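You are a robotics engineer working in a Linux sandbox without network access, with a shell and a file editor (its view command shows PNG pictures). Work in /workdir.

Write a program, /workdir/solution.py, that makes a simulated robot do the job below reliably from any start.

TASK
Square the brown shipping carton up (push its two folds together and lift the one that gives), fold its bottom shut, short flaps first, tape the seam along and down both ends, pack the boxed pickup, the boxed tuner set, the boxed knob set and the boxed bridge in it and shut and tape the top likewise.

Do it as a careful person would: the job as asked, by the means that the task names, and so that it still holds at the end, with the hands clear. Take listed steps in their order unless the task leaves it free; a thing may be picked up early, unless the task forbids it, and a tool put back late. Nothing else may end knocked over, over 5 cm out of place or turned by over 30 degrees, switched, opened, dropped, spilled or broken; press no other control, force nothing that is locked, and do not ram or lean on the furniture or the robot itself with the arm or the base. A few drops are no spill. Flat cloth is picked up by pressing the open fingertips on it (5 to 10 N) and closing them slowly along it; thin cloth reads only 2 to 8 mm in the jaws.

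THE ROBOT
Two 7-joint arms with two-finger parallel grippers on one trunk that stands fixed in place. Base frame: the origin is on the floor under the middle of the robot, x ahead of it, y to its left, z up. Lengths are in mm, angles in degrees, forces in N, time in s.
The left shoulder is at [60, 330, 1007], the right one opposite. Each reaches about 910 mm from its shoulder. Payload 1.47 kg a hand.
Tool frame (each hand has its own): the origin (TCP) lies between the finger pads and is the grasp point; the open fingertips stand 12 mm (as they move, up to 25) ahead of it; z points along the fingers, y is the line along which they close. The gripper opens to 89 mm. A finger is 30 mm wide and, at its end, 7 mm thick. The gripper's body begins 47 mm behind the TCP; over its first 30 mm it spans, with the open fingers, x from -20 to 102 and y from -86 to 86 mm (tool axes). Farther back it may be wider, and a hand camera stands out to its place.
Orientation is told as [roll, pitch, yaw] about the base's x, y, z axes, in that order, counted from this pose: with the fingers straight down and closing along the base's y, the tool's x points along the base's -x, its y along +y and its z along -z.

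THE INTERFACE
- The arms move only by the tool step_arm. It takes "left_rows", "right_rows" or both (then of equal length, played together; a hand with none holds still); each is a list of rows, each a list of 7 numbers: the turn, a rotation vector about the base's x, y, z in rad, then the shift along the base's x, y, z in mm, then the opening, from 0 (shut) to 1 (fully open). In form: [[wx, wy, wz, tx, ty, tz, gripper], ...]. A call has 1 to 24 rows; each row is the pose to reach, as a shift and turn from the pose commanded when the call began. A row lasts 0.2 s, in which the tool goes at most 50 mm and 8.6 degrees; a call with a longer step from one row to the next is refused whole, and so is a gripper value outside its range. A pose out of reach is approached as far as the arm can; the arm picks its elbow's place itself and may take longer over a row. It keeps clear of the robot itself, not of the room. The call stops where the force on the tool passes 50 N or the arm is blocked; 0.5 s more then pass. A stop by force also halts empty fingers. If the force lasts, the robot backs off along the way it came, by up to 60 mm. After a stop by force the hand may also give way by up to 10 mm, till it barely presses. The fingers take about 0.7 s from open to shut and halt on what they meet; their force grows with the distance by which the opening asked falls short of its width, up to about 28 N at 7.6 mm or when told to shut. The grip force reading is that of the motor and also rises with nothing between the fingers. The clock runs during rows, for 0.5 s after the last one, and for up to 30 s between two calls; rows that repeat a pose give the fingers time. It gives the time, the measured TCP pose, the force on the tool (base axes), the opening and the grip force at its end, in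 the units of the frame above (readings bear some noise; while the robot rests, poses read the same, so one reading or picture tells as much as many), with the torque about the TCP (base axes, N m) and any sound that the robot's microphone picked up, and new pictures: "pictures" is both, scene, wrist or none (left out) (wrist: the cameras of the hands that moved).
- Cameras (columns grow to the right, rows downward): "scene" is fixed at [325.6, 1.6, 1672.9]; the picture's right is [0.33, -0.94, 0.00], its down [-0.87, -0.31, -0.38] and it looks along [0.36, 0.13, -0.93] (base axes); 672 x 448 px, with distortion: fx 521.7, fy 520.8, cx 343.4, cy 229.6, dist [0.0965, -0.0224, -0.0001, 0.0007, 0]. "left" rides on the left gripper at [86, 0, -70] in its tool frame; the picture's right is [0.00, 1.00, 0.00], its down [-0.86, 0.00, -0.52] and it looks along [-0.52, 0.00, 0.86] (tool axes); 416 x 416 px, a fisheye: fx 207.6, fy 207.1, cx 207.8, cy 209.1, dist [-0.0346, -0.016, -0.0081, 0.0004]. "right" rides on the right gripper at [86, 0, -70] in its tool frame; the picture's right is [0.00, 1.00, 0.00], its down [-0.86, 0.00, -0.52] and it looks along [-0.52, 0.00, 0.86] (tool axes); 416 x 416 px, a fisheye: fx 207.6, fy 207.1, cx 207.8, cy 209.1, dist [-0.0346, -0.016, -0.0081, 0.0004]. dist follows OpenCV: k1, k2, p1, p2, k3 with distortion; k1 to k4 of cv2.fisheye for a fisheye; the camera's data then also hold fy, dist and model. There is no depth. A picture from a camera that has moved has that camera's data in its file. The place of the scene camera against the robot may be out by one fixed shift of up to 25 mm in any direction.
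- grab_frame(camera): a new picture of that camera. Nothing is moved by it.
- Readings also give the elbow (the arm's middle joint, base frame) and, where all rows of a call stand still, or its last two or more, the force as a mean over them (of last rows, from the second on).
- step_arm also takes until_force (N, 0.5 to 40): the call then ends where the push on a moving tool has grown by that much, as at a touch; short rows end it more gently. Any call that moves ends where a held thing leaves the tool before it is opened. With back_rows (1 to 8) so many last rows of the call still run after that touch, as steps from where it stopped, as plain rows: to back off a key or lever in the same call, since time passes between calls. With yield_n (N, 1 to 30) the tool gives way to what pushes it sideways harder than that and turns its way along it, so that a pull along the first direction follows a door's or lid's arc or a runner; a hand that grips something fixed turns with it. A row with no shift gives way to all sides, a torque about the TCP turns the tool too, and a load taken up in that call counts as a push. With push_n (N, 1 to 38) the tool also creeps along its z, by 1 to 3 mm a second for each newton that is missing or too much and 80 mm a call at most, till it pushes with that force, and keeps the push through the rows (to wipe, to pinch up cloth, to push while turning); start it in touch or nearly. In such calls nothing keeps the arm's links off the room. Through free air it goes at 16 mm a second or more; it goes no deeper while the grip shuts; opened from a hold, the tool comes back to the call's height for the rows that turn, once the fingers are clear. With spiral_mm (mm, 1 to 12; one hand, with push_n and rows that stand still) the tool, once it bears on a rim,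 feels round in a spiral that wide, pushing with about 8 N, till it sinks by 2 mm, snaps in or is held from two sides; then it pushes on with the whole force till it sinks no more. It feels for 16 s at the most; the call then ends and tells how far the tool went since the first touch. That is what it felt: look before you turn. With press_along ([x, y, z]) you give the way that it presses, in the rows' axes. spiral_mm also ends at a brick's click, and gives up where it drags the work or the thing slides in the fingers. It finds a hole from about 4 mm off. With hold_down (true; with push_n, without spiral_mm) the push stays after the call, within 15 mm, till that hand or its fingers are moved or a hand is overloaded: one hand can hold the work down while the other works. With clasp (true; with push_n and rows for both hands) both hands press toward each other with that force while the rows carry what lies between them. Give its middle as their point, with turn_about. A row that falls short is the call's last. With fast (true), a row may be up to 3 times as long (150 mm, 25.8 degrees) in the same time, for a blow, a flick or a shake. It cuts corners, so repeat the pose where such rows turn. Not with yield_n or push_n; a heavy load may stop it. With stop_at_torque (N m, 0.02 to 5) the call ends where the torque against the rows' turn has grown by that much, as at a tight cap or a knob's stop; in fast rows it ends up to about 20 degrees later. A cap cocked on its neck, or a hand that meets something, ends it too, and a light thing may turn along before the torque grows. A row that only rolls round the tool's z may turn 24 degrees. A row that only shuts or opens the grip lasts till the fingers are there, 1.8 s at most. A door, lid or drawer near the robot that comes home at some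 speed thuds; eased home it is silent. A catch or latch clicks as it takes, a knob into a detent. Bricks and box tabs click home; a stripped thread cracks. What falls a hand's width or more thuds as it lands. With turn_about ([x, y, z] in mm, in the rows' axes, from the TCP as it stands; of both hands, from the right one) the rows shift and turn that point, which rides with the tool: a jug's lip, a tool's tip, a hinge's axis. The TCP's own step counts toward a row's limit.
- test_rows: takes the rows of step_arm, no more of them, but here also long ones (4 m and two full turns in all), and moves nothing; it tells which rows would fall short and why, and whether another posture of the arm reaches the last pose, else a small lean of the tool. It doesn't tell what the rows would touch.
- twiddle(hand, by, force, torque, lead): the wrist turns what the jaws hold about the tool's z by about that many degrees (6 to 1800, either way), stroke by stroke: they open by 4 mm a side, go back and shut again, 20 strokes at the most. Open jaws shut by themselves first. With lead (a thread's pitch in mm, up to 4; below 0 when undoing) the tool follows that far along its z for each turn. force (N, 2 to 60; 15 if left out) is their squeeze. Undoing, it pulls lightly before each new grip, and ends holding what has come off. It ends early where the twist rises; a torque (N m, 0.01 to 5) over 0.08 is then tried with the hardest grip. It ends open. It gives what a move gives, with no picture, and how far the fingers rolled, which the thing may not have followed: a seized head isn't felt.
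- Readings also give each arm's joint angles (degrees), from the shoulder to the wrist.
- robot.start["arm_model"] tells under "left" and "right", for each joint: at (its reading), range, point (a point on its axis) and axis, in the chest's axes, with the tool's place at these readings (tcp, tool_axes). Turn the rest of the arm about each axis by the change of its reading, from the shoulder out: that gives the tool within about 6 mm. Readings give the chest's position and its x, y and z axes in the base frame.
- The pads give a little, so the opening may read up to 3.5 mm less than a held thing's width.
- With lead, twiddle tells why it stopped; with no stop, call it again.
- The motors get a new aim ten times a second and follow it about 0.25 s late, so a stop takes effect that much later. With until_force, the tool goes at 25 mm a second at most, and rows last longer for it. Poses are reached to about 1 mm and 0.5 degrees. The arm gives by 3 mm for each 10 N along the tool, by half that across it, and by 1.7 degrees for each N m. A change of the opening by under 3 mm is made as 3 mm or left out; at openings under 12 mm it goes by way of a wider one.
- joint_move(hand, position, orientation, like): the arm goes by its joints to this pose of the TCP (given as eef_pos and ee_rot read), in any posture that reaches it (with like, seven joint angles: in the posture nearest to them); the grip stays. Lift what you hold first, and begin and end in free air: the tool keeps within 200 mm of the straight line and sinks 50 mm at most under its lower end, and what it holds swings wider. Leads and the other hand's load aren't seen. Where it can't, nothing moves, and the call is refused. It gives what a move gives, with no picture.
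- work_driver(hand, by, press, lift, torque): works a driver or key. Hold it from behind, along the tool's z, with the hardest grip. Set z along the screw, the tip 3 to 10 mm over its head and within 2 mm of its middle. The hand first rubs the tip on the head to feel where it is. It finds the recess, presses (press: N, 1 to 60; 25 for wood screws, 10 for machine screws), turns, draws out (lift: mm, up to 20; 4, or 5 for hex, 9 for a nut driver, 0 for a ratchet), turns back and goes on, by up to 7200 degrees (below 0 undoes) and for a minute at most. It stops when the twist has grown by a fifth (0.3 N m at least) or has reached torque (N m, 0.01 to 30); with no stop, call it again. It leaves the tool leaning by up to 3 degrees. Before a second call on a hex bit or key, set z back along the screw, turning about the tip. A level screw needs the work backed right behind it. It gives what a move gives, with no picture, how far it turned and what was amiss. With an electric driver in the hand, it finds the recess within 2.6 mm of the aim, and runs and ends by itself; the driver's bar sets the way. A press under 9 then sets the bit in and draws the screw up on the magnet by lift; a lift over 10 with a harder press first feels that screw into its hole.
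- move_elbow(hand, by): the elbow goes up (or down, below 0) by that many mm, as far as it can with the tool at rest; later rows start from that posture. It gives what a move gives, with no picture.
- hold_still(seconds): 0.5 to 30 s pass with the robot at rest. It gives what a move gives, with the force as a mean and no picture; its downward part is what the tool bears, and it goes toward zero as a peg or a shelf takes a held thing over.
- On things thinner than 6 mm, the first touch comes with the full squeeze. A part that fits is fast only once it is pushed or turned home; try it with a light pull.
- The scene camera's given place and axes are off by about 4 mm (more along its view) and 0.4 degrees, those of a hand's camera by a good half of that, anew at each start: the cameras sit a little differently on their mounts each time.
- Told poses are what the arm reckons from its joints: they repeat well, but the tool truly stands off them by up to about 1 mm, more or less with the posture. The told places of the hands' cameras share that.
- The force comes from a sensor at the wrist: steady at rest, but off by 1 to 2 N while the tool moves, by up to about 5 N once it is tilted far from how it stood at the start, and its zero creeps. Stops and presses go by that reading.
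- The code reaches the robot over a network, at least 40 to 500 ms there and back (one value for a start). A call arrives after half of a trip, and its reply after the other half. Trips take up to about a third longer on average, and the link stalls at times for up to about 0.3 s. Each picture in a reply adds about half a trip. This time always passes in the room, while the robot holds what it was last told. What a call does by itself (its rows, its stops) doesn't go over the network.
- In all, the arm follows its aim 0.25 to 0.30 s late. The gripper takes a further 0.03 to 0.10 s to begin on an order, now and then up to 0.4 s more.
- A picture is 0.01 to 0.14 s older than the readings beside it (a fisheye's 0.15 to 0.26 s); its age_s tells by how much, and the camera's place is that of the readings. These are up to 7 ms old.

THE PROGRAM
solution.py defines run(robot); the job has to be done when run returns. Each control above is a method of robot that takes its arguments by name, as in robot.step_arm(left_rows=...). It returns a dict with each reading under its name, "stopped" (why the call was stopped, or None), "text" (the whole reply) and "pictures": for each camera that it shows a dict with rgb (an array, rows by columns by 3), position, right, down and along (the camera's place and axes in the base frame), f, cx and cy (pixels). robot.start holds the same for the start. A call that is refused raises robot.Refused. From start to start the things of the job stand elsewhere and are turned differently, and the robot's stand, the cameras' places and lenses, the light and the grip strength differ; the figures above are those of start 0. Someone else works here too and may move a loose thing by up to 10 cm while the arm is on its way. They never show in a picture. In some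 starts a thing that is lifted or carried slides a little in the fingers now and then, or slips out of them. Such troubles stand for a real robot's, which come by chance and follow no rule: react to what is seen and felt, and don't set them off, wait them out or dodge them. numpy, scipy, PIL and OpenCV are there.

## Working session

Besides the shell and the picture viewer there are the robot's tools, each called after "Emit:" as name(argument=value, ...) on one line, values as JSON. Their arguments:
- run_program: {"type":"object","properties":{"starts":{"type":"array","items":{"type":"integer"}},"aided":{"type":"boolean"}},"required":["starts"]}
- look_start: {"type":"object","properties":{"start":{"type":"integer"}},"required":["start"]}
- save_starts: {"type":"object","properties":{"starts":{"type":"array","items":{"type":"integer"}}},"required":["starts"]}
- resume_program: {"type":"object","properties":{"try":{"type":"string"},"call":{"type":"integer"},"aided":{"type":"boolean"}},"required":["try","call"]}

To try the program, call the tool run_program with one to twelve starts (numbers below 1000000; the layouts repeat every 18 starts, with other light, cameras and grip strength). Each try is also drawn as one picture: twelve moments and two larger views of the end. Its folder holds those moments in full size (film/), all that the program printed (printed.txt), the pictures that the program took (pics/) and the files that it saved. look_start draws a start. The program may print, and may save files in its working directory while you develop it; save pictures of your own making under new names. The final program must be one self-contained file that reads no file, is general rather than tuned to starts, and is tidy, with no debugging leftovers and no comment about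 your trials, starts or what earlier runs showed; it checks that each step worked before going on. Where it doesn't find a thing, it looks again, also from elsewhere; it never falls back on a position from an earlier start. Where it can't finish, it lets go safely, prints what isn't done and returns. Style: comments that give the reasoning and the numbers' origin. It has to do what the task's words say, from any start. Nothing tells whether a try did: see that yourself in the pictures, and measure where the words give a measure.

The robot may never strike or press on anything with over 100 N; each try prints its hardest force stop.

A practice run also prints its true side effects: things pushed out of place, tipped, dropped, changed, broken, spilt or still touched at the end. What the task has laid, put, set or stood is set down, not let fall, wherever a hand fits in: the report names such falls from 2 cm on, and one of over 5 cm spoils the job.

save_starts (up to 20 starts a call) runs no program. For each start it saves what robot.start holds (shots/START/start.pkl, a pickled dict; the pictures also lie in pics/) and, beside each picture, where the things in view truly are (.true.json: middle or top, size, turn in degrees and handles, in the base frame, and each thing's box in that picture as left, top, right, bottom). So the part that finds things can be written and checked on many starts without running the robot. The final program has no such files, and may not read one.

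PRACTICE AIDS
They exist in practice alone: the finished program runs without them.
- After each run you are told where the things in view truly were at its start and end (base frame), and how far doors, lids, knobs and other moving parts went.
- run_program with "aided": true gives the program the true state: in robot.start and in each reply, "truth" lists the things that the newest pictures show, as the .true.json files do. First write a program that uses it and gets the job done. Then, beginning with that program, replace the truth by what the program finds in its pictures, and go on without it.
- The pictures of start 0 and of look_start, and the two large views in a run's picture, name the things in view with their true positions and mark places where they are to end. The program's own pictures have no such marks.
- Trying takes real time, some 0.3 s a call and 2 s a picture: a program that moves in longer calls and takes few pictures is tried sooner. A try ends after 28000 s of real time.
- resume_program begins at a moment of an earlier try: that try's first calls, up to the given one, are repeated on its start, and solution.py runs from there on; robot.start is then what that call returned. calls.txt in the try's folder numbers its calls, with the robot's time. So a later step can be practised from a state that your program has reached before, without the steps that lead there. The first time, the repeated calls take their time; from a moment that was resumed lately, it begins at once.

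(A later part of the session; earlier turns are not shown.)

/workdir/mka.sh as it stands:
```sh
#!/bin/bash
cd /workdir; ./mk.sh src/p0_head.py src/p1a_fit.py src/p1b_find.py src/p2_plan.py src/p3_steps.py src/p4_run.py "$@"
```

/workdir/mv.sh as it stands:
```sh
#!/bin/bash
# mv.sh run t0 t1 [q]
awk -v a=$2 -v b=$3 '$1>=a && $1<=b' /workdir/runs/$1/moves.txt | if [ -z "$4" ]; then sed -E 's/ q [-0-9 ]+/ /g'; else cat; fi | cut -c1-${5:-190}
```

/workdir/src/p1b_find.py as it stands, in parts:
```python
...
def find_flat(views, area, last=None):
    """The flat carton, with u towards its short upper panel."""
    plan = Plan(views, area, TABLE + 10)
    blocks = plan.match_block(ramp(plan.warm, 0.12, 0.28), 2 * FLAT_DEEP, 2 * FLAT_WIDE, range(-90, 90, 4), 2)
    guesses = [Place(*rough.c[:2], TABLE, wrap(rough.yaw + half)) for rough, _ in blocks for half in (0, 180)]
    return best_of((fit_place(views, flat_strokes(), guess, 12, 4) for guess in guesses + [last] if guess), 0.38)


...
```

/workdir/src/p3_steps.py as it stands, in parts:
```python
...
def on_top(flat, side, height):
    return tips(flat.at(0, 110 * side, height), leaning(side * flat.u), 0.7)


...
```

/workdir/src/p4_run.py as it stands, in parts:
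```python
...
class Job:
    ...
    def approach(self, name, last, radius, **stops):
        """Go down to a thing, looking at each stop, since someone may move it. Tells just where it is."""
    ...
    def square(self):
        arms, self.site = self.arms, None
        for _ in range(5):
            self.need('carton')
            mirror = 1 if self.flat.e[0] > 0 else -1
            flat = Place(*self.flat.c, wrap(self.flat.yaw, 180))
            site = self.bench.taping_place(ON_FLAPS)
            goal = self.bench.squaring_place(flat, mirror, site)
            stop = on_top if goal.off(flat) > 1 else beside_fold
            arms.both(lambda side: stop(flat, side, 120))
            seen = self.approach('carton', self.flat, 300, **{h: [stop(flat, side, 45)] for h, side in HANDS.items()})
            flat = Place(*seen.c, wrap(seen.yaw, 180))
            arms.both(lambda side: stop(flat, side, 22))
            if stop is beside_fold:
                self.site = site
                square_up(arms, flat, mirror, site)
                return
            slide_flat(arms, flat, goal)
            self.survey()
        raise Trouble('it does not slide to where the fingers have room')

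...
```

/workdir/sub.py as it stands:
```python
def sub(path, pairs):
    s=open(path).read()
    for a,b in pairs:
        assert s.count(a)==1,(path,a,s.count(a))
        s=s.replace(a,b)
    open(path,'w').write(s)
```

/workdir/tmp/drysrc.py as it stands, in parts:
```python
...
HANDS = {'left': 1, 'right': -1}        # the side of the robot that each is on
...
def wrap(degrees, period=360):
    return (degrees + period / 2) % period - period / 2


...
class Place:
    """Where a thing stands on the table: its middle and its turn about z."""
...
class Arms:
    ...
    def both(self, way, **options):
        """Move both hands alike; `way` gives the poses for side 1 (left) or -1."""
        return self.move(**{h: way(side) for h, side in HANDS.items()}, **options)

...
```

```bash
cd /workdir && cat > tmp/ed.py <<'EOF'
from sub import sub
sub('src/p4_run.py', [
("""            arms.both(lambda side: stop(flat, side, 120))
            seen = self.approach('carton', self.flat, 300, **{h: [stop(flat, side, 45)] for h, side in HANDS.items()})
            flat = Place(*seen.c, wrap(seen.yaw, 180))
            arms.both(lambda side: stop(flat, side, 22))
""",
"""            seen = self.approach('carton', self.flat, 300, **{h: [on_top(flat, side, 85)] for h, side in HANDS.items()})
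            flat = Place(*seen.c, wrap(seen.yaw, 180))
            arms.both(lambda side: [stop(flat, side, 85), stop(flat, side, 22)])
""")])
sub('src/p1b_find.py', [("for guess in guesses + [last] if guess), 0.38)", "for guess in guesses + [last] if guess), 0.36)")])
EOF
./py tmp/ed.py; ./mka.sh src/p9_dev.py; ./py dry.py 2 16 2>&1 | cut -c1-170; grep -v "flap_angle\|spot" runs/044_start15/dev.txt | cut -c1-140 | grep "seat\|tape_shows\|packed\|!!!"
```

```text
built
#### start 2
    flat (486, -192) turned 8 -> (446, -162) turned 3
    site (530, -80) turned 0 time 478 calls 235
#### start 16
    flat (629, -177) turned -4 -> (579, -167) turned 1
    pull tuner set left [-21. 118.   0.]
    site (550, -50) turned -6 time 487 calls 240
176   seat [ 1.2 -0.8  3.1] [0.71] true [2.1 0.  2.9] -0.4 y-17.6 roller err [-0.9 -0.8  0.7]
178   seat [ 1.6 -1.   3.6] [0.73] true [2.2 0.  2.9] 0.0 y-17.0 roller err [-0.6 -1.  -1.8]
190   seat [ 0.9 -1.2  2.2] [0.74] true [2.3 0.  2.3] 0.1 y-16.9 roller err [-1.4 -1.2  0.5]
221   seat [1.5 1.3 0.6] [0.7] true [ 2.6 -0.   2.1] -1.2 y-15.8 roller err [-1.1  1.3  1.7]
239 _ach.taped tape_shows  True   t0.0
243 _ach.taped tape_shows  True   t0.0
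243 _ach.taped tape_shows  True   t0.0
315 _ach.packed.see carton  ((499, 33) turned -12, [0, 0]) [0.39] err +0.6 +1.8 -0.1 z792 tilt90 backB=90 frontB=90 leftB=90 leftW=89 rightB
   packed pickup [0.82, 0.66] ('+0.6 -1.0 -0.1', 765.0, 0)
353 _ach.packed.see carton  ((501, 28) turned -13, [0, 0]) [0.43] err +1.9 -0.7 +0.3 z792 tilt90 backB=90 frontB=90 leftB=90 leftW=89 rightB
   packed tuner set [0.82, 0.68] ('+2.1 +0.4 -0.5', 764.0, 0)
402 _ach.packed.see carton  ((500, 27) turned -13, [0, 0]) [0.42] err +1.1 -2.2 +0.3 z792 tilt90 backB=90 frontB=90 leftB=90 leftW=89 rightB
   packed knob set [0.81, 0.66] ('-1.2 +1.3 -0.2', 796.0, 0)
443 _ach.packed.see carton  ((499, 29) turned -13, [0, 0]) [0.42] err -0.4 -0.7 +0.5 z792 tilt90 backB=90 frontB=90 leftB=90 leftW=89 rightB
   packed bridge [0.66, 0.54] ('-0.0 +1.3 -0.4', 797.0, 0)
533   seat [ 1.1 -0.5  2.5] [0.72] true [2.2 0.  1.7] 0.3 y-16.9 roller err [-1.  -0.5  0.1]
535   seat [ 2.1 -0.2  2.5] [0.71] true [3.  0.  2.1] 0.3 y-16.9 roller err [-0.8 -0.2 -0.8]
547   seat [ 1.4 -1.2  1.5] [0.74] true [3.2 0.  1.5] 0.8 y-17.0 roller err [-1.8 -1.2 -1. ]
578   seat [2.1 0.5 1.6] [0.72] true [ 3.5 -0.   2.2] 0.1 y-16.8 roller err [-1.4  0.5 -2.7]
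593 _ach.taped tape_shows  True   t0.0
598 _ach.taped tape_shows  True   t0.0
598 _ach.taped tape_shows  False   t0.0
628   seat [-0.  -0.5  2.9] [0.72] true [0.6 0.  2.4] -0.5 y-16.8 roller err [-0.7 -0.5 -1.9]
630   seat [ 0.5 -0.8  2.9] [0.72] true [0.9 0.  2.3] -0.0 y-17.5 roller err [-0.5 -0.8 -3.9]
641   seat [ 0.  -1.   2.4] [0.75] true [1.1 0.  1.7] -0.4 y-17.2 roller err [-1.1 -1.  -1.6]
674   seat [0.1 1.  1.3] [0.71] true [1.1 0.  2.4] -1.4 y-16.0 roller err [-1.   1.  -0.8]
690 _ach.taped tape_shows  True   t0.0
693 _ach.taped tape_shows  True   t0.0
693 _ach.taped tape_shows  True   t0.0
```

Emit:
run_program(starts=[4,9,1,5,10,6,12,2], aided=true)

```text
start 4: the program ran to its end; ended at 645 s after 342 calls; force stops 0; side effects: none; picture: runs/046_start4/film.png
truly, at the start (base frame, mm): brown shipping carton middle [569.0, 23.0, 742.0], turned 98.0 degrees; boxed pickup middle [758.0, 165.0, 758.0], turned -164.0 degrees; brown shipping carton inside top [613.0, 30.0, 818.0], turned 98.0 degrees; boxed tuner set middle [781.0, -78.0, 757.0], turned -122.0 degrees; boxed knob set middle [564.0, -168.0, 755.0], turned 90.0 degrees; boxed bridge middle [670.0, -233.0, 754.0], turned -12.0 degrees; brown shipping carton back top flap middle [460.0, 159.0, 751.0], turned to 0.0 degrees (shut 90.0, open 0.0); red tape gun middle [585.0, -388.0, 769.0], turned -4.0 degrees; brown shipping carton back wall middle [548.0, 172.0, 751.0], turned to 178.0 degrees (shut 90.0, open 0.0); brown shipping carton left top flap middle [489.0, -19.0, 748.0], turned to 0.0 degrees (shut 90.0, open 0.0); brown shipping carton front top flap middle [481.0, 11.0, 742.0], turned to 0.0 degrees (shut 90.0, open 0.0); brown shipping carton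 back bottom flap middle [636.0, 184.0, 751.0], turned to 0.0 degrees (shut 90.0, open 0.0); brown shipping carton left wall middle [573.0, -6.0, 748.0], turned to 2.0 degrees (shut 90.0, open 0.0); brown shipping carton left bottom flap middle [657.0, 6.0, 748.0], turned to 0.0 degrees (shut 90.0, open 0.0); wound copper coil middle [655.0, 350.0, 746.0], turned -90.0 degrees; brown shipping carton front bottom flap middle [657.0, 36.0, 742.0], turned to 0.0 degrees (shut 90.0, open 0.0)
truly, at the end (base frame, mm): brown shipping carton middle [504.0, -38.0, 792.0], turned 174.0 degrees; brown shipping carton left top flap middle [577.0, 31.0, 839.0], turned to 89.8 degrees (shut 90.0, open 0.0); brown shipping carton front top flap middle [507.0, 0.0, 843.0], turned to 90.0 degrees (shut 90.0, open 0.0); brown shipping carton left wall middle [616.0, 28.0, 792.0], turned to 88.4 degrees (shut 90.0, open 0.0); brown shipping carton right top flap middle [441.0, 46.0, 839.0], turned to 89.8 degrees (shut 90.0, open 0.0); brown shipping carton right wall middle [403.0, 49.0, 792.0], turned to 88.4 degrees (shut 90.0, open 0.0); brown shipping carton back top flap middle [511.0, 77.0, 843.0], turned to 90.1 degrees (shut 90.0, open 0.0); brown shipping carton back wall middle [515.0, 115.0, 792.0], turned to 91.6 degrees (shut 90.0, open 0.0); carton leaflet middle [965.0, -81.0, 873.0], turned -84.0 degrees; red tape gun middle [585.0, -387.0, 769.0], turned -4.0 degrees; wound copper coil middle [655.0, 350.0, 746.0], turned -90.0 degrees
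truly, parts that move: brown shipping carton back top flap turns from 90 (shut) to 0 (open) degrees: 0 at the start, -1.1 to 90.1 on the way, 90.1 at the end; brown shipping carton back wall turns from 90 (shut) to 0 (open) degrees: 178 at the start, 45 to 178 on the way, 91.6 at the end; brown shipping carton left top flap turns from 90 (shut) to 0 (open) degrees: 0 at the start, 0 to 110.5 on the way, 89.8 at the end; brown shipping carton front top flap turns from 90 (shut) to 0 (open) degrees: 0 at the start, -1.4 to 90 on the way, 90 at the end; brown shipping carton back bottom flap turns from 90 (shut) to 0 (open) degrees: 0 at the start, -0.6 to 90.1 on the way, 90 at the end; brown shipping carton left wall turns from 90 (shut) to 0 (open) degrees: 2 at the start, 2 to 135 on the way, 88.4 at the end; brown shipping carton left bottom flap turns from 90 (shut) to 0 (open) degrees: 0 at the start, 0 to 121.1 on the way, 89.7 at the end; brown shipping carton front bottom flap turns from 90 (shut) to 0 (open) degrees: 0 at the start, -0.6 to 90 on the way, 90 at the end

start 9: the program ran to its end; ended at 575 s after 309 calls; force stops 0; side effects: none; picture: runs/046_start9/film.png
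truly, at the start (base frame, mm): boxed pickup middle [624.0, 225.0, 758.0], turned -115.0 degrees; brown shipping carton inside top [450.0, 33.0, 818.0], turned -104.0 degrees; boxed tuner set middle [712.0, 43.0, 757.0], turned -86.0 degrees; boxed knob set middle [693.0, -93.0, 755.0], turned 67.0 degrees; boxed bridge middle [708.0, -205.0, 754.0], turned -69.0 degrees; brown shipping carton back wall middle [458.0, -123.0, 751.0], turned to 178.0 degrees (shut 90.0, open 0.0); brown shipping carton back bottom flap middle [371.0, -102.0, 751.0], turned to 0.0 degrees (shut 90.0, open 0.0); brown shipping carton back top flap middle [544.0, -144.0, 751.0], turned to 0.0 degrees (shut 90.0, open 0.0); brown shipping carton left bottom flap middle [417.0, 72.0, 748.0], turned to 0.0 degrees (shut 90.0, open 0.0); red tape gun middle [505.0, -347.0, 769.0], turned 0.0 degrees; brown shipping carton front bottom flap middle [407.0, 44.0, 742.0], turned to 0.0 degrees (shut 90.0, open 0.0); brown shipping carton left wall middle [500.0, 52.0, 748.0], turned to 2.0 degrees (shut 90.0, open 0.0); brown shipping carton front top flap middle [579.0, 2.0, 742.0], turned to 0.0 degrees (shut 90.0, open 0.0); brown shipping carton left top flap middle [583.0, 32.0, 748.0], turned to 0.0 degrees (shut 90.0, open 0.0); wound copper coil middle [605.0, 400.0, 746.0], turned -90.0 degrees; flat ceramic magnet middle [655.0, 400.0, 743.0], turned -90.0 degrees
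truly, at the end (base frame, mm): brown shipping carton middle [500.0, 116.0, 792.0], turned -6.0 degrees; brown shipping carton right top flap middle [562.0, 32.0, 839.0], turned to 89.7 degrees (shut 90.0, open 0.0); brown shipping carton back top flap middle [492.0, 1.0, 843.0], turned to 89.7 degrees (shut 90.0, open 0.0); brown shipping carton right wall middle [600.0, 29.0, 792.0], turned to 88.3 degrees (shut 90.0, open 0.0); brown shipping carton left top flap middle [426.0, 48.0, 839.0], turned to 89.7 degrees (shut 90.0, open 0.0); brown shipping carton left wall middle [388.0, 50.0, 792.0], turned to 88.3 degrees (shut 90.0, open 0.0); brown shipping carton front top flap middle [496.0, 78.0, 843.0], turned to 89.8 degrees (shut 90.0, open 0.0); brown shipping carton back wall middle [488.0, -37.0, 792.0], turned to 91.7 degrees (shut 90.0, open 0.0); carton leaflet middle [889.0, -58.0, 873.0], turned -92.0 degrees; red tape gun middle [505.0, -344.0, 769.0], turned 1.0 degrees
truly, parts that move: brown shipping carton back wall turns from 90 (shut) to 0 (open) degrees: 178 at the start, 45 to 178 on the way, 91.7 at the end; brown shipping carton back bottom flap turns from 90 (shut) to 0 (open) degrees: 0 at the start, -1.2 to 90.3 on the way, 90 at the end; brown shipping carton back top flap turns from 90 (shut) to 0 (open) degrees: 0 at the start, -1 to 90 on the way, 89.7 at the end; brown shipping carton left bottom flap turns from 90 (shut) to 0 (open) degrees: 0 at the start, 0 to 123.9 on the way, 89.7 at the end; brown shipping carton front bottom flap turns from 90 (shut) to 0 (open) degrees: 0 at the start, -3.3 to 90.3 on the way, 90 at the end; brown shipping carton left wall turns from 90 (shut) to 0 (open) degrees: 2 at the start, 2 to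 135 on the way, 88.3 at the end; brown shipping carton front top flap turns from 90 (shut) to 0 (open) degrees: 0 at the start, -0.7 to 89.8 on the way, 89.8 at the end; brown shipping carton left top flap turns from 90 (shut) to 0 (open) degrees: 0 at the start, 0 to 110.3 on the way, 89.7 at the end

start 1: the program ran to its end; ended at 646 s after 328 calls; force stops 0; side effects: none; picture: runs/046_start1/film.png
truly, at the start (base frame, mm): boxed pickup middle [736.0, 195.0, 758.0], turned -135.0 degrees; brown shipping carton inside top [492.0, 23.0, 818.0], turned -114.0 degrees; boxed tuner set middle [604.0, 268.0, 757.0], turned -77.0 degrees; boxed knob set middle [732.0, 52.0, 755.0], turned 118.0 degrees; boxed bridge middle [710.0, -127.0, 754.0], turned -95.0 degrees; brown shipping carton back wall middle [471.0, -132.0, 751.0], turned to 178.0 degrees (shut 90.0, open 0.0); brown shipping carton back bottom flap middle [390.0, -95.0, 751.0], turned to 0.0 degrees (shut 90.0, open 0.0); brown shipping carton back top flap middle [552.0, -168.0, 751.0], turned to 0.0 degrees (shut 90.0, open 0.0); brown shipping carton left bottom flap middle [468.0, 67.0, 748.0], turned to 0.0 degrees (shut 90.0, open 0.0); brown shipping carton front bottom flap middle [452.0, 42.0, 742.0], turned to 0.0 degrees (shut 90.0, open 0.0); red tape gun middle [578.0, -278.0, 769.0], turned 1.0 degrees; brown shipping carton left wall middle [545.0, 32.0, 748.0], turned to 2.0 degrees (shut 90.0, open 0.0); brown shipping carton front top flap middle [614.0, -32.0, 742.0], turned to 0.0 degrees (shut 90.0, open 0.0); brown shipping carton left top flap middle [622.0, -3.0, 748.0], turned to 0.0 degrees (shut 90.0, open 0.0)
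truly, at the end (base frame, mm): brown shipping carton middle [514.0, 114.0, 792.0], turned -7.0 degrees; brown shipping carton right top flap middle [576.0, 28.0, 839.0], turned to 89.9 degrees (shut 90.0, open 0.0); brown shipping carton back top flap middle [506.0, -2.0, 843.0], turned to 90.1 degrees (shut 90.0, open 0.0); brown shipping carton right wall middle [614.0, 25.0, 792.0], turned to 87.8 degrees (shut 90.0, open 0.0); brown shipping carton left top flap middle [440.0, 46.0, 839.0], turned to 89.9 degrees (shut 90.0, open 0.0); brown shipping carton left wall middle [402.0, 49.0, 792.0], turned to 87.8 degrees (shut 90.0, open 0.0); brown shipping carton front top flap middle [509.0, 76.0, 843.0], turned to 90.2 degrees (shut 90.0, open 0.0); brown shipping carton back wall middle [502.0, -40.0, 792.0], turned to 92.2 degrees (shut 90.0, open 0.0); red tape gun middle [578.0, -277.0, 769.0], turned 1.0 degrees; carton leaflet middle [940.0, -26.0, 873.0], turned -86.0 degrees
truly, parts that move: brown shipping carton back wall turns from 90 (shut) to 0 (open) degrees: 178 at the start, 45 to 178 on the way, 92.2 at the end; brown shipping carton back bottom flap turns from 90 (shut) to 0 (open) degrees: 0 at the start, -0.2 to 90.3 on the way, 90 at the end; brown shipping carton back top flap turns from 90 (shut) to 0 (open) degrees: 0 at the start, -1.2 to 90.2 on the way, 90.1 at the end; brown shipping carton left bottom flap turns from 90 (shut) to 0 (open) degrees: 0 at the start, 0 to 122.5 on the way, 89.7 at the end; brown shipping carton front bottom flap turns from 90 (shut) to 0 (open) degrees: 0 at the start, 0 to 90.3 on the way, 90 at the end; brown shipping carton left wall turns from 90 (shut) to 0 (open) degrees: 2 at the start, 2 to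 135 on the way, 87.8 at the end; brown shipping carton front top flap turns from 90 (shut) to 0 (open) degrees: 0 at the start, -0.6 to 90.2 on the way, 90.2 at the end; brown shipping carton left top flap turns from 90 (shut) to 0 (open) degrees: 0 at the start, 0 to 109.2 on the way, 89.9 at the end

start 5: the program ran to its end; ended at 824 s after 406 calls; force stops 0; side effects: none; picture: runs/046_start5/film.png
truly, at the start (base frame, mm): boxed pickup middle [675.0, 104.0, 758.0], turned 0.0 degrees; brown shipping carton inside top [528.0, -73.0, 818.0], turned -86.0 degrees; boxed tuner set middle [840.0, -34.0, 757.0], turned -145.0 degrees; boxed knob set middle [818.0, -161.0, 755.0], turned -90.0 degrees; boxed bridge middle [804.0, -281.0, 754.0], turned -61.0 degrees; brown shipping carton left bottom flap middle [486.0, -45.0, 748.0], turned to 0.0 degrees (shut 90.0, open 0.0); brown shipping carton left wall middle [570.0, -39.0, 748.0], turned to 2.0 degrees (shut 90.0, open 0.0); brown shipping carton back bottom flap middle [495.0, -225.0, 751.0], turned to 0.0 degrees (shut 90.0, open 0.0); brown shipping carton front bottom flap middle [484.0, -76.0, 742.0], turned to 0.0 degrees (shut 90.0, open 0.0); brown shipping carton left top flap middle [655.0, -33.0, 748.0], turned to 0.0 degrees (shut 90.0, open 0.0); brown shipping carton back wall middle [584.0, -219.0, 751.0], turned to 178.0 degrees (shut 90.0, open 0.0); brown shipping carton front top flap middle [661.0, -63.0, 742.0], turned to 0.0 degrees (shut 90.0, open 0.0); wound copper coil middle [705.0, 300.0, 746.0], turned -90.0 degrees; brown shipping carton back top flap middle [672.0, -212.0, 751.0], turned to 0.0 degrees (shut 90.0, open 0.0)
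truly, at the end (base frame, mm): brown shipping carton middle [569.0, 22.0, 792.0], turned -8.0 degrees; brown shipping carton right top flap middle [628.0, -65.0, 839.0], turned to 89.7 degrees (shut 90.0, open 0.0); brown shipping carton back top flap middle [557.0, -93.0, 843.0], turned to 89.9 degrees (shut 90.0, open 0.0); brown shipping carton right wall middle [666.0, -69.0, 792.0], turned to 88.0 degrees (shut 90.0, open 0.0); brown shipping carton left top flap middle [493.0, -43.0, 839.0], turned to 89.7 degrees (shut 90.0, open 0.0); brown shipping carton left wall middle [455.0, -39.0, 792.0], turned to 88.0 degrees (shut 90.0, open 0.0); brown shipping carton front top flap middle [563.0, -16.0, 843.0], turned to 90.1 degrees (shut 90.0, open 0.0); brown shipping carton back wall middle [552.0, -131.0, 792.0], turned to 92.0 degrees (shut 90.0, open 0.0); red tape gun middle [660.0, -425.0, 769.0], turned -3.0 degrees; carton leaflet middle [1042.0, -206.0, 873.0], turned -98.0 degrees
truly, parts that move: brown shipping carton left bottom flap turns from 90 (shut) to 0 (open) degrees: 0 at the start, 0 to 123 on the way, 89.7 at the end; brown shipping carton left wall turns from 90 (shut) to 0 (open) degrees: 2 at the start, 2 to 135 on the way, 88 at the end; brown shipping carton back bottom flap turns from 90 (shut) to 0 (open) degrees: 0 at the start, -0.5 to 90.3 on the way, 90 at the end; brown shipping carton front bottom flap turns from 90 (shut) to 0 (open) degrees: 0 at the start, -1.1 to 90.3 on the way, 90 at the end; brown shipping carton left top flap turns from 90 (shut) to 0 (open) degrees: 0 at the start, 0 to 107.7 on the way, 89.7 at the end; brown shipping carton back wall turns from 90 (shut) to 0 (open) degrees: 178 at the start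, 45 to 178 on the way, 92 at the end; brown shipping carton front top flap turns from 90 (shut) to 0 (open) degrees: 0 at the start, -0.5 to 90.1 on the way, 90.1 at the end; brown shipping carton back top flap turns from 90 (shut) to 0 (open) degrees: 0 at the start, -1.3 to 90 on the way, 89.9 at the end
[536] Trying to pack the bridge: the bridge left the right hand.
[572] Trying to pack the bridge: the bridge left the right hand.

start 10: the program ran to its end; ended at 594 s after 328 calls; force stops 0; side effects: none; picture: runs/046_start10/film.png
truly, at the start (base frame, mm): boxed pickup middle [724.0, 174.0, 758.0], turned 34.0 degrees; brown shipping carton inside top [442.0, -9.0, 818.0], turned -81.0 degrees; boxed tuner set middle [726.0, 24.0, 757.0], turned 28.0 degrees; boxed knob set middle [686.0, -97.0, 755.0], turned -83.0 degrees; boxed bridge middle [721.0, -213.0, 754.0], turned -50.0 degrees; brown shipping carton left wall middle [481.0, 27.0, 748.0], turned to 2.0 degrees (shut 90.0, open 0.0); brown shipping carton left bottom flap middle [397.0, 14.0, 748.0], turned to 0.0 degrees (shut 90.0, open 0.0); brown shipping carton left top flap middle [565.0, 40.0, 748.0], turned to 0.0 degrees (shut 90.0, open 0.0); brown shipping carton back bottom flap middle [421.0, -164.0, 751.0], turned to 0.0 degrees (shut 90.0, open 0.0); brown shipping carton front bottom flap middle [398.0, -16.0, 742.0], turned to 0.0 degrees (shut 90.0, open 0.0); brown shipping carton front top flap middle [573.0, 11.0, 742.0], turned to 0.0 degrees (shut 90.0, open 0.0); brown shipping carton back wall middle [509.0, -151.0, 751.0], turned to 178.0 degrees (shut 90.0, open 0.0); brown shipping carton back top flap middle [597.0, -137.0, 751.0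], turned to 0.0 degrees (shut 90.0, open 0.0); red tape gun middle [565.0, -370.0, 769.0], turned 6.0 degrees; wound copper coil middle [605.0, 350.0, 746.0], turned -90.0 degrees; flat ceramic magnet middle [655.0, 350.0, 743.0], turned -90.0 degrees
truly, at the end (base frame, mm): brown shipping carton middle [501.0, 127.0, 792.0], turned -6.0 degrees; brown shipping carton right top flap middle [563.0, 42.0, 839.0], turned to 89.8 degrees (shut 90.0, open 0.0); brown shipping carton back top flap middle [493.0, 12.0, 843.0], turned to 90.0 degrees (shut 90.0, open 0.0); brown shipping carton right wall middle [601.0, 39.0, 792.0], turned to 88.4 degrees (shut 90.0, open 0.0); brown shipping carton left top flap middle [426.0, 59.0, 839.0], turned to 89.8 degrees (shut 90.0, open 0.0); brown shipping carton left wall middle [388.0, 62.0, 792.0], turned to 88.4 degrees (shut 90.0, open 0.0); brown shipping carton front top flap middle [497.0, 89.0, 843.0], turned to 90.1 degrees (shut 90.0, open 0.0); brown shipping carton back wall middle [489.0, -26.0, 792.0], turned to 91.6 degrees (shut 90.0, open 0.0); carton leaflet middle [937.0, -31.0, 873.0], turned -101.0 degrees; red tape gun middle [565.0, -370.0, 769.0], turned 7.0 degrees; wound copper coil middle [605.0, 350.0, 746.0], turned -90.0 degrees; steel pole piece middle [811.0, 302.0, 756.0], turned -90.0 degrees; flat ceramic magnet middle [655.0, 350.0, 743.0], turned -90.0 degrees
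truly, parts that move: brown shipping carton left wall turns from 90 (shut) to 0 (open) degrees: 2 at the start, 2 to 135 on the way, 88.4 at the end; brown shipping carton left bottom flap turns from 90 (shut) to 0 (open) degrees: 0 at the start, 0 to 124.4 on the way, 89.7 at the end; brown shipping carton left top flap turns from 90 (shut) to 0 (open) degrees: 0 at the start, 0 to 109.7 on the way, 89.8 at the end; brown shipping carton back bottom flap turns from 90 (shut) to 0 (open) degrees: 0 at the start, -0.9 to 90.3 on the way, 90 at the end; brown shipping carton front bottom flap turns from 90 (shut) to 0 (open) degrees: 0 at the start, -1.4 to 90.3 on the way, 90 at the end; brown shipping carton front top flap turns from 90 (shut) to 0 (open) degrees: 0 at the start, -0.8 to 90.1 on the way, 90.1 at the end; brown shipping carton back wall turns from 90 (shut) to 0 (open) degrees: 178 at the start, 45 to 178 on the way, 91.6 at the end; brown shipping carton back top flap turns from 90 (shut) to 0 (open) degrees: 0 at the start, -0.6 to 90.1 on the way, 90 at the end

start 6: the program ran to its end; ended at 770 s after 386 calls; force stops 0; side effects: none; picture: runs/046_start6/film.png
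truly, at the start (base frame, mm): boxed pickup middle [739.0, 90.0, 758.0], turned -115.0 degrees; brown shipping carton inside top [494.0, -46.0, 818.0], turned -94.0 degrees; boxed tuner set middle [725.0, -37.0, 757.0], turned 146.0 degrees; boxed knob set middle [533.0, 135.0, 755.0], turned 20.0 degrees; boxed bridge middle [752.0, -172.0, 754.0], turned 93.0 degrees; red tape gun middle [518.0, -377.0, 769.0], turned 5.0 degrees; brown shipping carton back wall middle [527.0, -199.0, 751.0], turned to 178.0 degrees (shut 90.0, open 0.0); brown shipping carton back top flap middle [616.0, -206.0, 751.0], turned to 0.0 degrees (shut 90.0, open 0.0); brown shipping carton back bottom flap middle [439.0, -192.0, 751.0], turned to 0.0 degrees (shut 90.0, open 0.0); brown shipping carton front top flap middle [627.0, -56.0, 742.0], turned to 0.0 degrees (shut 90.0, open 0.0); brown shipping carton left wall middle [541.0, -19.0, 748.0], turned to 2.0 degrees (shut 90.0, open 0.0); brown shipping carton left top flap middle [626.0, -26.0, 748.0], turned to 0.0 degrees (shut 90.0, open 0.0); brown shipping carton front bottom flap middle [450.0, -43.0, 742.0], turned to 0.0 degrees (shut 90.0, open 0.0); brown shipping carton left bottom flap middle [456.0, -13.0, 748.0], turned to 0.0 degrees (shut 90.0, open 0.0); wound copper coil middle [605.0, 350.0, 746.0], turned -90.0 degrees; carton leaflet middle [935.0, -130.0, 873.0], turned -85.0 degrees
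truly, at the end (base frame, mm): brown shipping carton middle [495.0, 64.0, 792.0], turned -16.0 degrees; boxed pickup middle [423.0, 1.0, 765.0], turned 179.0 degrees; brown shipping carton inside top [473.0, -10.0, 748.0], turned -16.0 degrees; boxed tuner set middle [526.0, -25.0, 764.0], turned -16.0 degrees; boxed knob set middle [537.0, -29.0, 796.0], turned 164.0 degrees; boxed bridge middle [419.0, 6.0, 797.0], turned 164.0 degrees; brown shipping carton front top flap middle [486.0, 35.0, 866.0], turned to 52.5 degrees (shut 90.0, open 0.0); brown shipping carton left top flap middle [410.0, 9.0, 840.0], turned to 88.5 degrees (shut 90.0, open 0.0); brown shipping carton back top flap middle [465.0, -56.0, 866.0], turned to 52.4 degrees (shut 90.0, open 0.0); brown shipping carton left wall middle [373.0, 19.0, 792.0], turned to 88.1 degrees (shut 90.0, open 0.0); brown shipping carton right top flap middle [541.0, -31.0, 840.0], turned to 88.5 degrees (shut 90.0, open 0.0); brown shipping carton back wall middle [457.0, -85.0, 792.0], turned to 91.9 degrees (shut 90.0, open 0.0); brown shipping carton left bottom flap middle [410.0, 9.0, 745.0], turned to 89.7 degrees (shut 90.0, open 0.0); red tape gun middle [709.0, -271.0, 769.0], turned -156.0 degrees; brown shipping carton front bottom flap middle [484.0, 27.0, 742.0], turned to 90.0 degrees (shut 90.0, open 0.0); brown shipping carton right wall middle [578.0, -40.0, 792.0], turned to 88.1 degrees (shut 90.0, open 0.0)
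truly, parts that move: brown shipping carton back wall turns from 90 (shut) to 0 (open) degrees: 178 at the start, 45 to 178 on the way, 91.9 at the end; brown shipping carton back top flap turns from 90 (shut) to 0 (open) degrees: 0 at the start, -1.4 to 89.6 on the way, 52.4 at the end; brown shipping carton back bottom flap turns from 90 (shut) to 0 (open) degrees: 0 at the start, -1.4 to 90.1 on the way, 90 at the end; brown shipping carton front top flap turns from 90 (shut) to 0 (open) degrees: 0 at the start, -1.5 to 89.9 on the way, 52.5 at the end; brown shipping carton left wall turns from 90 (shut) to 0 (open) degrees: 2 at the start, 2 to 135 on the way, 88.1 at the end; brown shipping carton left top flap turns from 90 (shut) to 0 (open) degrees: 0 at the start, 0 to 110.3 on the way, 88.5 at the end; brown shipping carton front bottom flap turns from 90 (shut) to 0 (open) degrees: 0 at the start, -2.4 to 90.2 on the way, 90 at the end; brown shipping carton left bottom flap turns from 90 (shut) to 0 (open) degrees: 0 at the start, 0 to 123.3 on the way, 89.7 at the end
[198] Trying to tape the bottom: the gun has slid in the jaws.
[400] Trying to pack the pickup: the pickup is no longer where it was.
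[467] Trying to pack the tuner set: the tuner set left the right hand.
[729] Trying to tape the top: the gun has slid in the jaws.
[729] Letting go: the gun left the right hand.
[758] Trying to tape the top: the right hand fell short of its pose.
[758] Stopped: the left hand fell short of its pose. Not done: tape the top; put the gun back.

start 12: the program ran to its end; ended at 640 s after 325 calls; force stops 0; side effects: none; picture: runs/046_start12/film.png
truly, at the start (base frame, mm): brown shipping carton middle [514.0, 2.0, 742.0], turned -91.0 degrees; boxed pickup middle [461.0, 179.0, 758.0], turned -64.0 degrees; brown shipping carton inside top [469.0, 3.0, 818.0], turned -91.0 degrees; boxed tuner set middle [742.0, 54.0, 757.0], turned -7.0 degrees; boxed knob set middle [764.0, 165.0, 755.0], turned -137.0 degrees; boxed bridge middle [778.0, -106.0, 754.0], turned 68.0 degrees; brown shipping carton back bottom flap middle [422.0, -146.0, 751.0], turned to 0.0 degrees (shut 90.0, open 0.0); brown shipping carton back wall middle [511.0, -148.0, 751.0], turned to 178.0 degrees (shut 90.0, open 0.0); brown shipping carton front bottom flap middle [425.0, 4.0, 742.0], turned to 0.0 degrees (shut 90.0, open 0.0); brown shipping carton back top flap middle [600.0, -149.0, 751.0], turned to 0.0 degrees (shut 90.0, open 0.0); wound copper coil middle [605.0, 350.0, 746.0], turned -90.0 degrees; brown shipping carton left bottom flap middle [429.0, 34.0, 748.0], turned to 0.0 degrees (shut 90.0, open 0.0); brown shipping carton left wall middle [514.0, 32.0, 748.0], turned to 2.0 degrees (shut 90.0, open 0.0); flat ceramic magnet middle [655.0, 350.0, 743.0], turned -90.0 degrees; brown shipping carton front top flap middle [602.0, 1.0,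 742.0], turned to 0.0 degrees (shut 90.0, open 0.0); brown shipping carton left top flap middle [599.0, 31.0, 748.0], turned to 0.0 degrees (shut 90.0, open 0.0)
truly, at the end (base frame, mm): brown shipping carton middle [510.0, 52.0, 792.0], turned -14.0 degrees; brown shipping carton right top flap middle [561.0, -41.0, 839.0], turned to 89.8 degrees (shut 90.0, open 0.0); brown shipping carton back top flap middle [488.0, -62.0, 843.0], turned to 90.0 degrees (shut 90.0, open 0.0); brown shipping carton right wall middle [598.0, -49.0, 792.0], turned to 87.6 degrees (shut 90.0, open 0.0); brown shipping carton left top flap middle [428.0, -6.0, 839.0], turned to 89.8 degrees (shut 90.0, open 0.0); brown shipping carton left wall middle [391.0, 2.0, 792.0], turned to 87.6 degrees (shut 90.0, open 0.0); brown shipping carton front top flap middle [501.0, 15.0, 843.0], turned to 90.1 degrees (shut 90.0, open 0.0); brown shipping carton back wall middle [479.0, -99.0, 792.0], turned to 92.4 degrees (shut 90.0, open 0.0); red tape gun middle [600.0, -377.0, 769.0], turned 1.0 degrees; carton leaflet middle [960.0, -92.0, 873.0], turned -85.0 degrees
truly, parts that move: brown shipping carton back bottom flap turns from 90 (shut) to 0 (open) degrees: 0 at the start, 0 to 90.3 on the way, 90 at the end; brown shipping carton back wall turns from 90 (shut) to 0 (open) degrees: 178 at the start, 45 to 178 on the way, 92.4 at the end; brown shipping carton front bottom flap turns from 90 (shut) to 0 (open) degrees: 0 at the start, -0.5 to 90.3 on the way, 90 at the end; brown shipping carton back top flap turns from 90 (shut) to 0 (open) degrees: 0 at the start, -0.4 to 90.1 on the way, 90 at the end; brown shipping carton left bottom flap turns from 90 (shut) to 0 (open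) degrees: 0 at the start, 0 to 125.3 on the way, 89.7 at the end; brown shipping carton left wall turns from 90 (shut) to 0 (open) degrees: 2 at the start, 2 to 135 on the way, 87.6 at the end; brown shipping carton front top flap turns from 90 (shut) to 0 (open) degrees: 0 at the start, 0 to 90.1 on the way, 90.1 at the end; brown shipping carton left top flap turns from 90 (shut) to 0 (open) degrees: 0 at the start, 0 to 110.3 on the way, 89.8 at the end

start 2: the program ran to its end; ended at 650 s after 358 calls; force stops 0; side effects: none; picture: runs/046_start2/film.png
truly, at the start (base frame, mm): brown shipping carton middle [476.0, -118.0, 742.0], turned -82.0 degrees; boxed pickup middle [536.0, 107.0, 758.0], turned -160.0 degrees; brown shipping carton inside top [432.0, -124.0, 818.0], turned -82.0 degrees; boxed tuner set middle [686.0, 133.0, 757.0], turned -130.0 degrees; boxed knob set middle [726.0, -194.0, 755.0], turned 38.0 degrees; boxed bridge middle [756.0, -336.0, 754.0], turned -128.0 degrees; brown shipping carton back bottom flap middle [409.0, -279.0, 751.0], turned to 0.0 degrees (shut 90.0, open 0.0); brown shipping carton back wall middle [497.0, -266.0, 751.0], turned to 178.0 degrees (shut 90.0, open 0.0); red tape gun middle [528.0, -424.0, 769.0], turned -8.0 degrees; wound copper coil middle [605.0, 300.0, 746.0], turned -90.0 degrees; flat ceramic magnet middle [655.0, 300.0, 743.0], turned -90.0 degrees; brown shipping carton back top flap middle [585.0, -254.0, 751.0], turned to 0.0 degrees (shut 90.0, open 0.0); brown shipping carton left top flap middle [556.0, -76.0, 748.0], turned to 0.0 degrees (shut 90.0, open 0.0); brown shipping carton front bottom flap middle [388.0, -130.0, 742.0], turned to 0.0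 degrees (shut 90.0, open 0.0); brown shipping carton left wall middle [472.0, -88.0, 748.0], turned to 2.0 degrees (shut 90.0, open 0.0); brown shipping carton left bottom flap middle [388.0, -100.0, 748.0], turned to 0.0 degrees (shut 90.0, open 0.0)
truly, at the end (base frame, mm): brown shipping carton middle [530.0, 8.0, 792.0], turned 1.0 degrees; brown shipping carton right top flap middle [598.0, -67.0, 839.0], turned to 90.0 degrees (shut 90.0, open 0.0); brown shipping carton front top flap middle [530.0, -30.0, 843.0], turned to 90.3 degrees (shut 90.0, open 0.0); brown shipping carton left top flap middle [461.0, -70.0, 839.0], turned to 90.0 degrees (shut 90.0, open 0.0); brown shipping carton right wall middle [636.0, -68.0, 792.0], turned to 90.5 degrees (shut 90.0, open 0.0); brown shipping carton left wall middle [423.0, -70.0, 792.0], turned to 90.5 degrees (shut 90.0, open 0.0); brown shipping carton back top flap middle [529.0, -107.0, 843.0], turned to 90.2 degrees (shut 90.0, open 0.0); brown shipping carton back wall middle [530.0, -145.0, 792.0], turned to 89.5 degrees (shut 90.0, open 0.0); steel pole piece middle [811.0, 252.0, 756.0], turned -90.0 degrees; carton leaflet middle [951.0, -148.0, 873.0], turned -94.0 degrees; flat ceramic magnet middle [655.0, 300.0, 743.0], turned -90.0 degrees; wound copper coil middle [605.0, 300.0, 746.0], turned -90.0 degrees; steel pole piece middle [843.0, 252.0, 756.0], turned -90.0 degrees; steel pole piece middle [811.0, 284.0, 756.0], turned -90.0 degrees; steel pole piece middle [843.0, 284.0, 756.0], turned -90.0 degrees; steel pole piece middle [811.0, 316.0, 756.0], turned -90.0 degrees
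truly, parts that move: brown shipping carton back bottom flap turns from 90 (shut) to 0 (open) degrees: 0 at the start, -0.7 to 90.3 on the way, 90 at the end; brown shipping carton back wall turns from 90 (shut) to 0 (open) degrees: 178 at the start, 45 to 178 on the way, 89.5 at the end; brown shipping carton back top flap turns from 90 (shut) to 0 (open) degrees: 0 at the start, -1.5 to 90.2 on the way, 90.2 at the end; brown shipping carton left top flap turns from 90 (shut) to 0 (open) degrees: 0 at the start, 0 to 108.2 on the way, 90 at the end; brown shipping carton front bottom flap turns from 90 (shut) to 0 (open) degrees: 0 at the start, -1.1 to 90.3 on the way, 90 at the end; brown shipping carton left wall turns from 90 (shut) to 0 (open) degrees: 2 at the start, 2 to 135 on the way, 90.5 at the end; brown shipping carton left bottom flap turns from 90 (shut) to 0 (open) degrees: 0 at the start, 0 to 128.1 on the way, 89.7 at the end; brown shipping carton front top flap turns from 90 (shut) to 0 (open) degrees: 0 at the start, -1.5 to 90.3 on the way, 90.3 at the end
[371] Trying to pack the knob set: the knob set is no longer where it was.
[389] Trying to pack the knob set: the knob set is no longer where it was.
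[410] Trying to pack the knob set: the knob set is no longer where it was.
```

```bash
cd /workdir; grep "seat\|!!!\|gun\|tape_shows" runs/046_start6/dev.txt | cut -c1-150; ./mv.sh 046_start6 690 760 | cut -c1-200
```

```text
15 wake.survey.spot gun  (475, -399) turned 5 [0.71] err -3.2 -0.6 +0.2 t0.5
43 _ach.square.survey.spot gun  (475, -399) turned 5 [0.71, 0.71] err -3.2 -0.6 +0.2 t0.5
179 _ach.tape.fetch_gun.approach.spot gun  (479, -398) turned 5 [0.78, 0.78] err +1.0 -0.2 +0.2 t0.3
181 _ach.tape.fetch_gun.approach.spot gun  (479, -398) turned 5 [0.79, 0.79] err +0.9 -0.8 +0.4 t0.3
196   seat [3.9 1.2 0.9] [0.71] true [ 3.  -0.   1.9] 2.6 y-16.6 roller err [0.8 1.2 0.3]
198   seat [7.4 0.7 1.1] [0.77] true [5.9 0.  1.8] 8.2 y-16.6 roller err [ 1.4  0.7 -0.9]
!!! Trying to tape the bottom: the gun has slid in the jaws.
208   seat [7.4 1.  1.1] [0.8] true [ 5.8 -0.   1.6] 8.5 y-17.4 roller err [ 1.8  1.  -2. ]
225 _ach.survey.spot gun  (474, -397) turned 5 [0.71, 0.71] err -2.4 -1.4 +0.2 t0.4
249 _ach.tape.fetch_gun.approach.spot gun  (478, -396) turned 5 [0.78, 0.78] err +1.4 -0.6 +0.2 t0.3
251 _ach.tape.fetch_gun.approach.spot gun  (478, -397) turned 5 [0.79, 0.78] err +1.4 -1.3 +0.4 t0.3
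266   seat [-0.3  0.8  3.1] [0.77] true [-1.6  0.   3.6] -0.3 y-16.1 roller err [1.3 0.8 0.6]
268   seat [1.1 0.  2.5] [0.73] true [-0.7  0.   3.3] -0.3 y-17.3 roller err [1.9 0.  1. ]
280   seat [0.4 0.  1.8] [0.77] true [-1.4  0.   2.8] 0.1 y-17.4 roller err [1.7 0.  1.4]
322   seat [1.9 2.3 1.8] [0.71] true [0.8 0.  3.2] 0.1 y-16.7 roller err [ 1.   2.3 -0.1]
332 _ach.tape.return_gun.spot gun  (477, -395) turned 5 [0.79, 0.79] err +0.4 -0.1 +0.2 t0.3
343 _ach.taped tape_shows  True   t0.0
347 _ach.taped tape_shows  True   t0.0
347 _ach.taped tape_shows  True   t0.0
!!! Trying to pack the pickup: the pickup is no longer where it was.
413 _ach.survey.spot gun  (474, -396) turned 5 [0.71, 0.71] err -2.9 -0.7 +0.2 t0.4
!!! Trying to pack the tuner set: the tuner set left the right hand.
481 _ach.survey.spot gun  (474, -396) turned 5 [0.71, 0.71] err -2.9 -0.7 +0.2 t0.4
712 _ach.tape.fetch_gun.approach.spot gun  (478, -394) turned 5 [0.78, 0.78] err +1.2 +0.0 +0.2 t0.3
714 _ach.tape.fetch_gun.approach.spot gun  (477, -395) turned 5 [0.78, 0.78] err +0.8 -0.3 +0.4 t0.3
729   seat None [0.34] true [ 99.7  -0.  -25.4] -17.1 y-16.3 roller err 
!!! Trying to tape the top: the gun has slid in the jaws.
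!!! Letting go: the gun left the right hand.
746 _ach.survey.spot gun  (741, -241) turned -156 [0.74, 0.08] err +1.1 +2.7 -0.3 t0.4
!!! Trying to tape the top: the right hand fell short of its pose.
!!! Stopped: the left hand fell short of its pose. Not done: tape the top; put the gun back.
690.9 crease:1310 |l 487 17 871 F 1.5 -1.1 5.8 w62/0 
693.4 fold_long_flaps:1322 |l 505 94 964 F 0.8 -0.6 -0.1 w62/0 |r 450 -130 963 F 0.0 -0.1 0.1 w62/0 
694.9 travel:1685 |l 501 79 1008 F 0.2 -0.3 0.2 w89/0 |r 454 -115 1008 F 0.2 0.0 0.2 w89/0 
698.0 travel:1685 |l 500 78 1008 F 0.3 -0.1 0.4 w89/0 |r 453 -116 1008 F 0.4 0.0 0.4 w89/0 
702.6 hold_shut:1337 |l 421 -7 934 F 1.2 -0.7 -0.1 w89/0 
705.0 hold_shut:1339 |l 421 -10 865 F 0.0 -1.7 7.9 w90/1 
706.0 hold_shut:1340 |l 421 -10 864 F 0.8 -1.6 9.4 w90/1 
710.9 fetch_gun:1834 |r 503 -393 919 F -0.2 0.0 0.0 w49/0 
711.9 approach:1735 |r 503 -393 919 F 0.0 0.1 0.2 w49/0 
714.0 approach:1735 |r 474 -396 836 F 0.0 0.0 0.2 w49/0 
715.7 fetch_gun:1837 |r 478 -395 821 F 0.2 0.0 0.3 w49/0 
718.5 take:1395 |r 477 -395 771 F 0.3 0.0 0.1 w49/0 
719.7 take:1397 |r 477 -395 771 F 0.0 0.1 0.7 w22/24 
725.3 take:1403 |r 486 -406 980 F 0.3 0.0 -3.6 w22/24 
728.7 tape:1453 |r 661 -81 1026 F 0.6 0.4 1.3 w22/24 thud 
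731.0 lift_off:1421 |r 678 -86 1025 F 0.3 0.2 2.3 w22/24 
732.1 lift_off:1422 |r 679 -86 1080 F 0.7 0.6 -3.3 w22/23 
735.5 lift_off:1423 |r 353 -185 1069 F 0.6 0.3 -3.5 w22/24 
738.4 put_back:1409 |r 487 -409 1012 F 0.4 0.2 0.7 w0/19 stopped in row 9 (right hand): the held thing left the tool; the commanded 
739.8 let_go:1670 |l 414 7 878 F 0.5 -1.6 3.3 w89/0 
741.2 rise:1680 |l 413 9 958 F 0.9 -0.9 -0.6 w89/0 
745.9 travel:1685 |l 520 201 1059 F -0.4 -0.1 0.5 w89/0 |r 520 -200 1060 F 0.1 0.2 0.3 w89/0 
748.7 travel:1685 |l 505 80 1008 F 0.8 -0.1 0.6 w89/0 |r 459 -116 1008 F 0.2 0.1 0.3 w89/0 
751.6 travel:1685 |l 499 85 1008 F 0.6 -0.6 0.1 w89/0 |r 448 -108 1008 F 0.4 -0.2 0.4 w89/0 
755.9 hold_shut:1337 |l 419 5 935 F 1.2 -0.7 -0.1 w89/0 
758.3 hold_shut:1339 |l 420 2 865 F -0.6 -0.7 8.3 w90/1 
```

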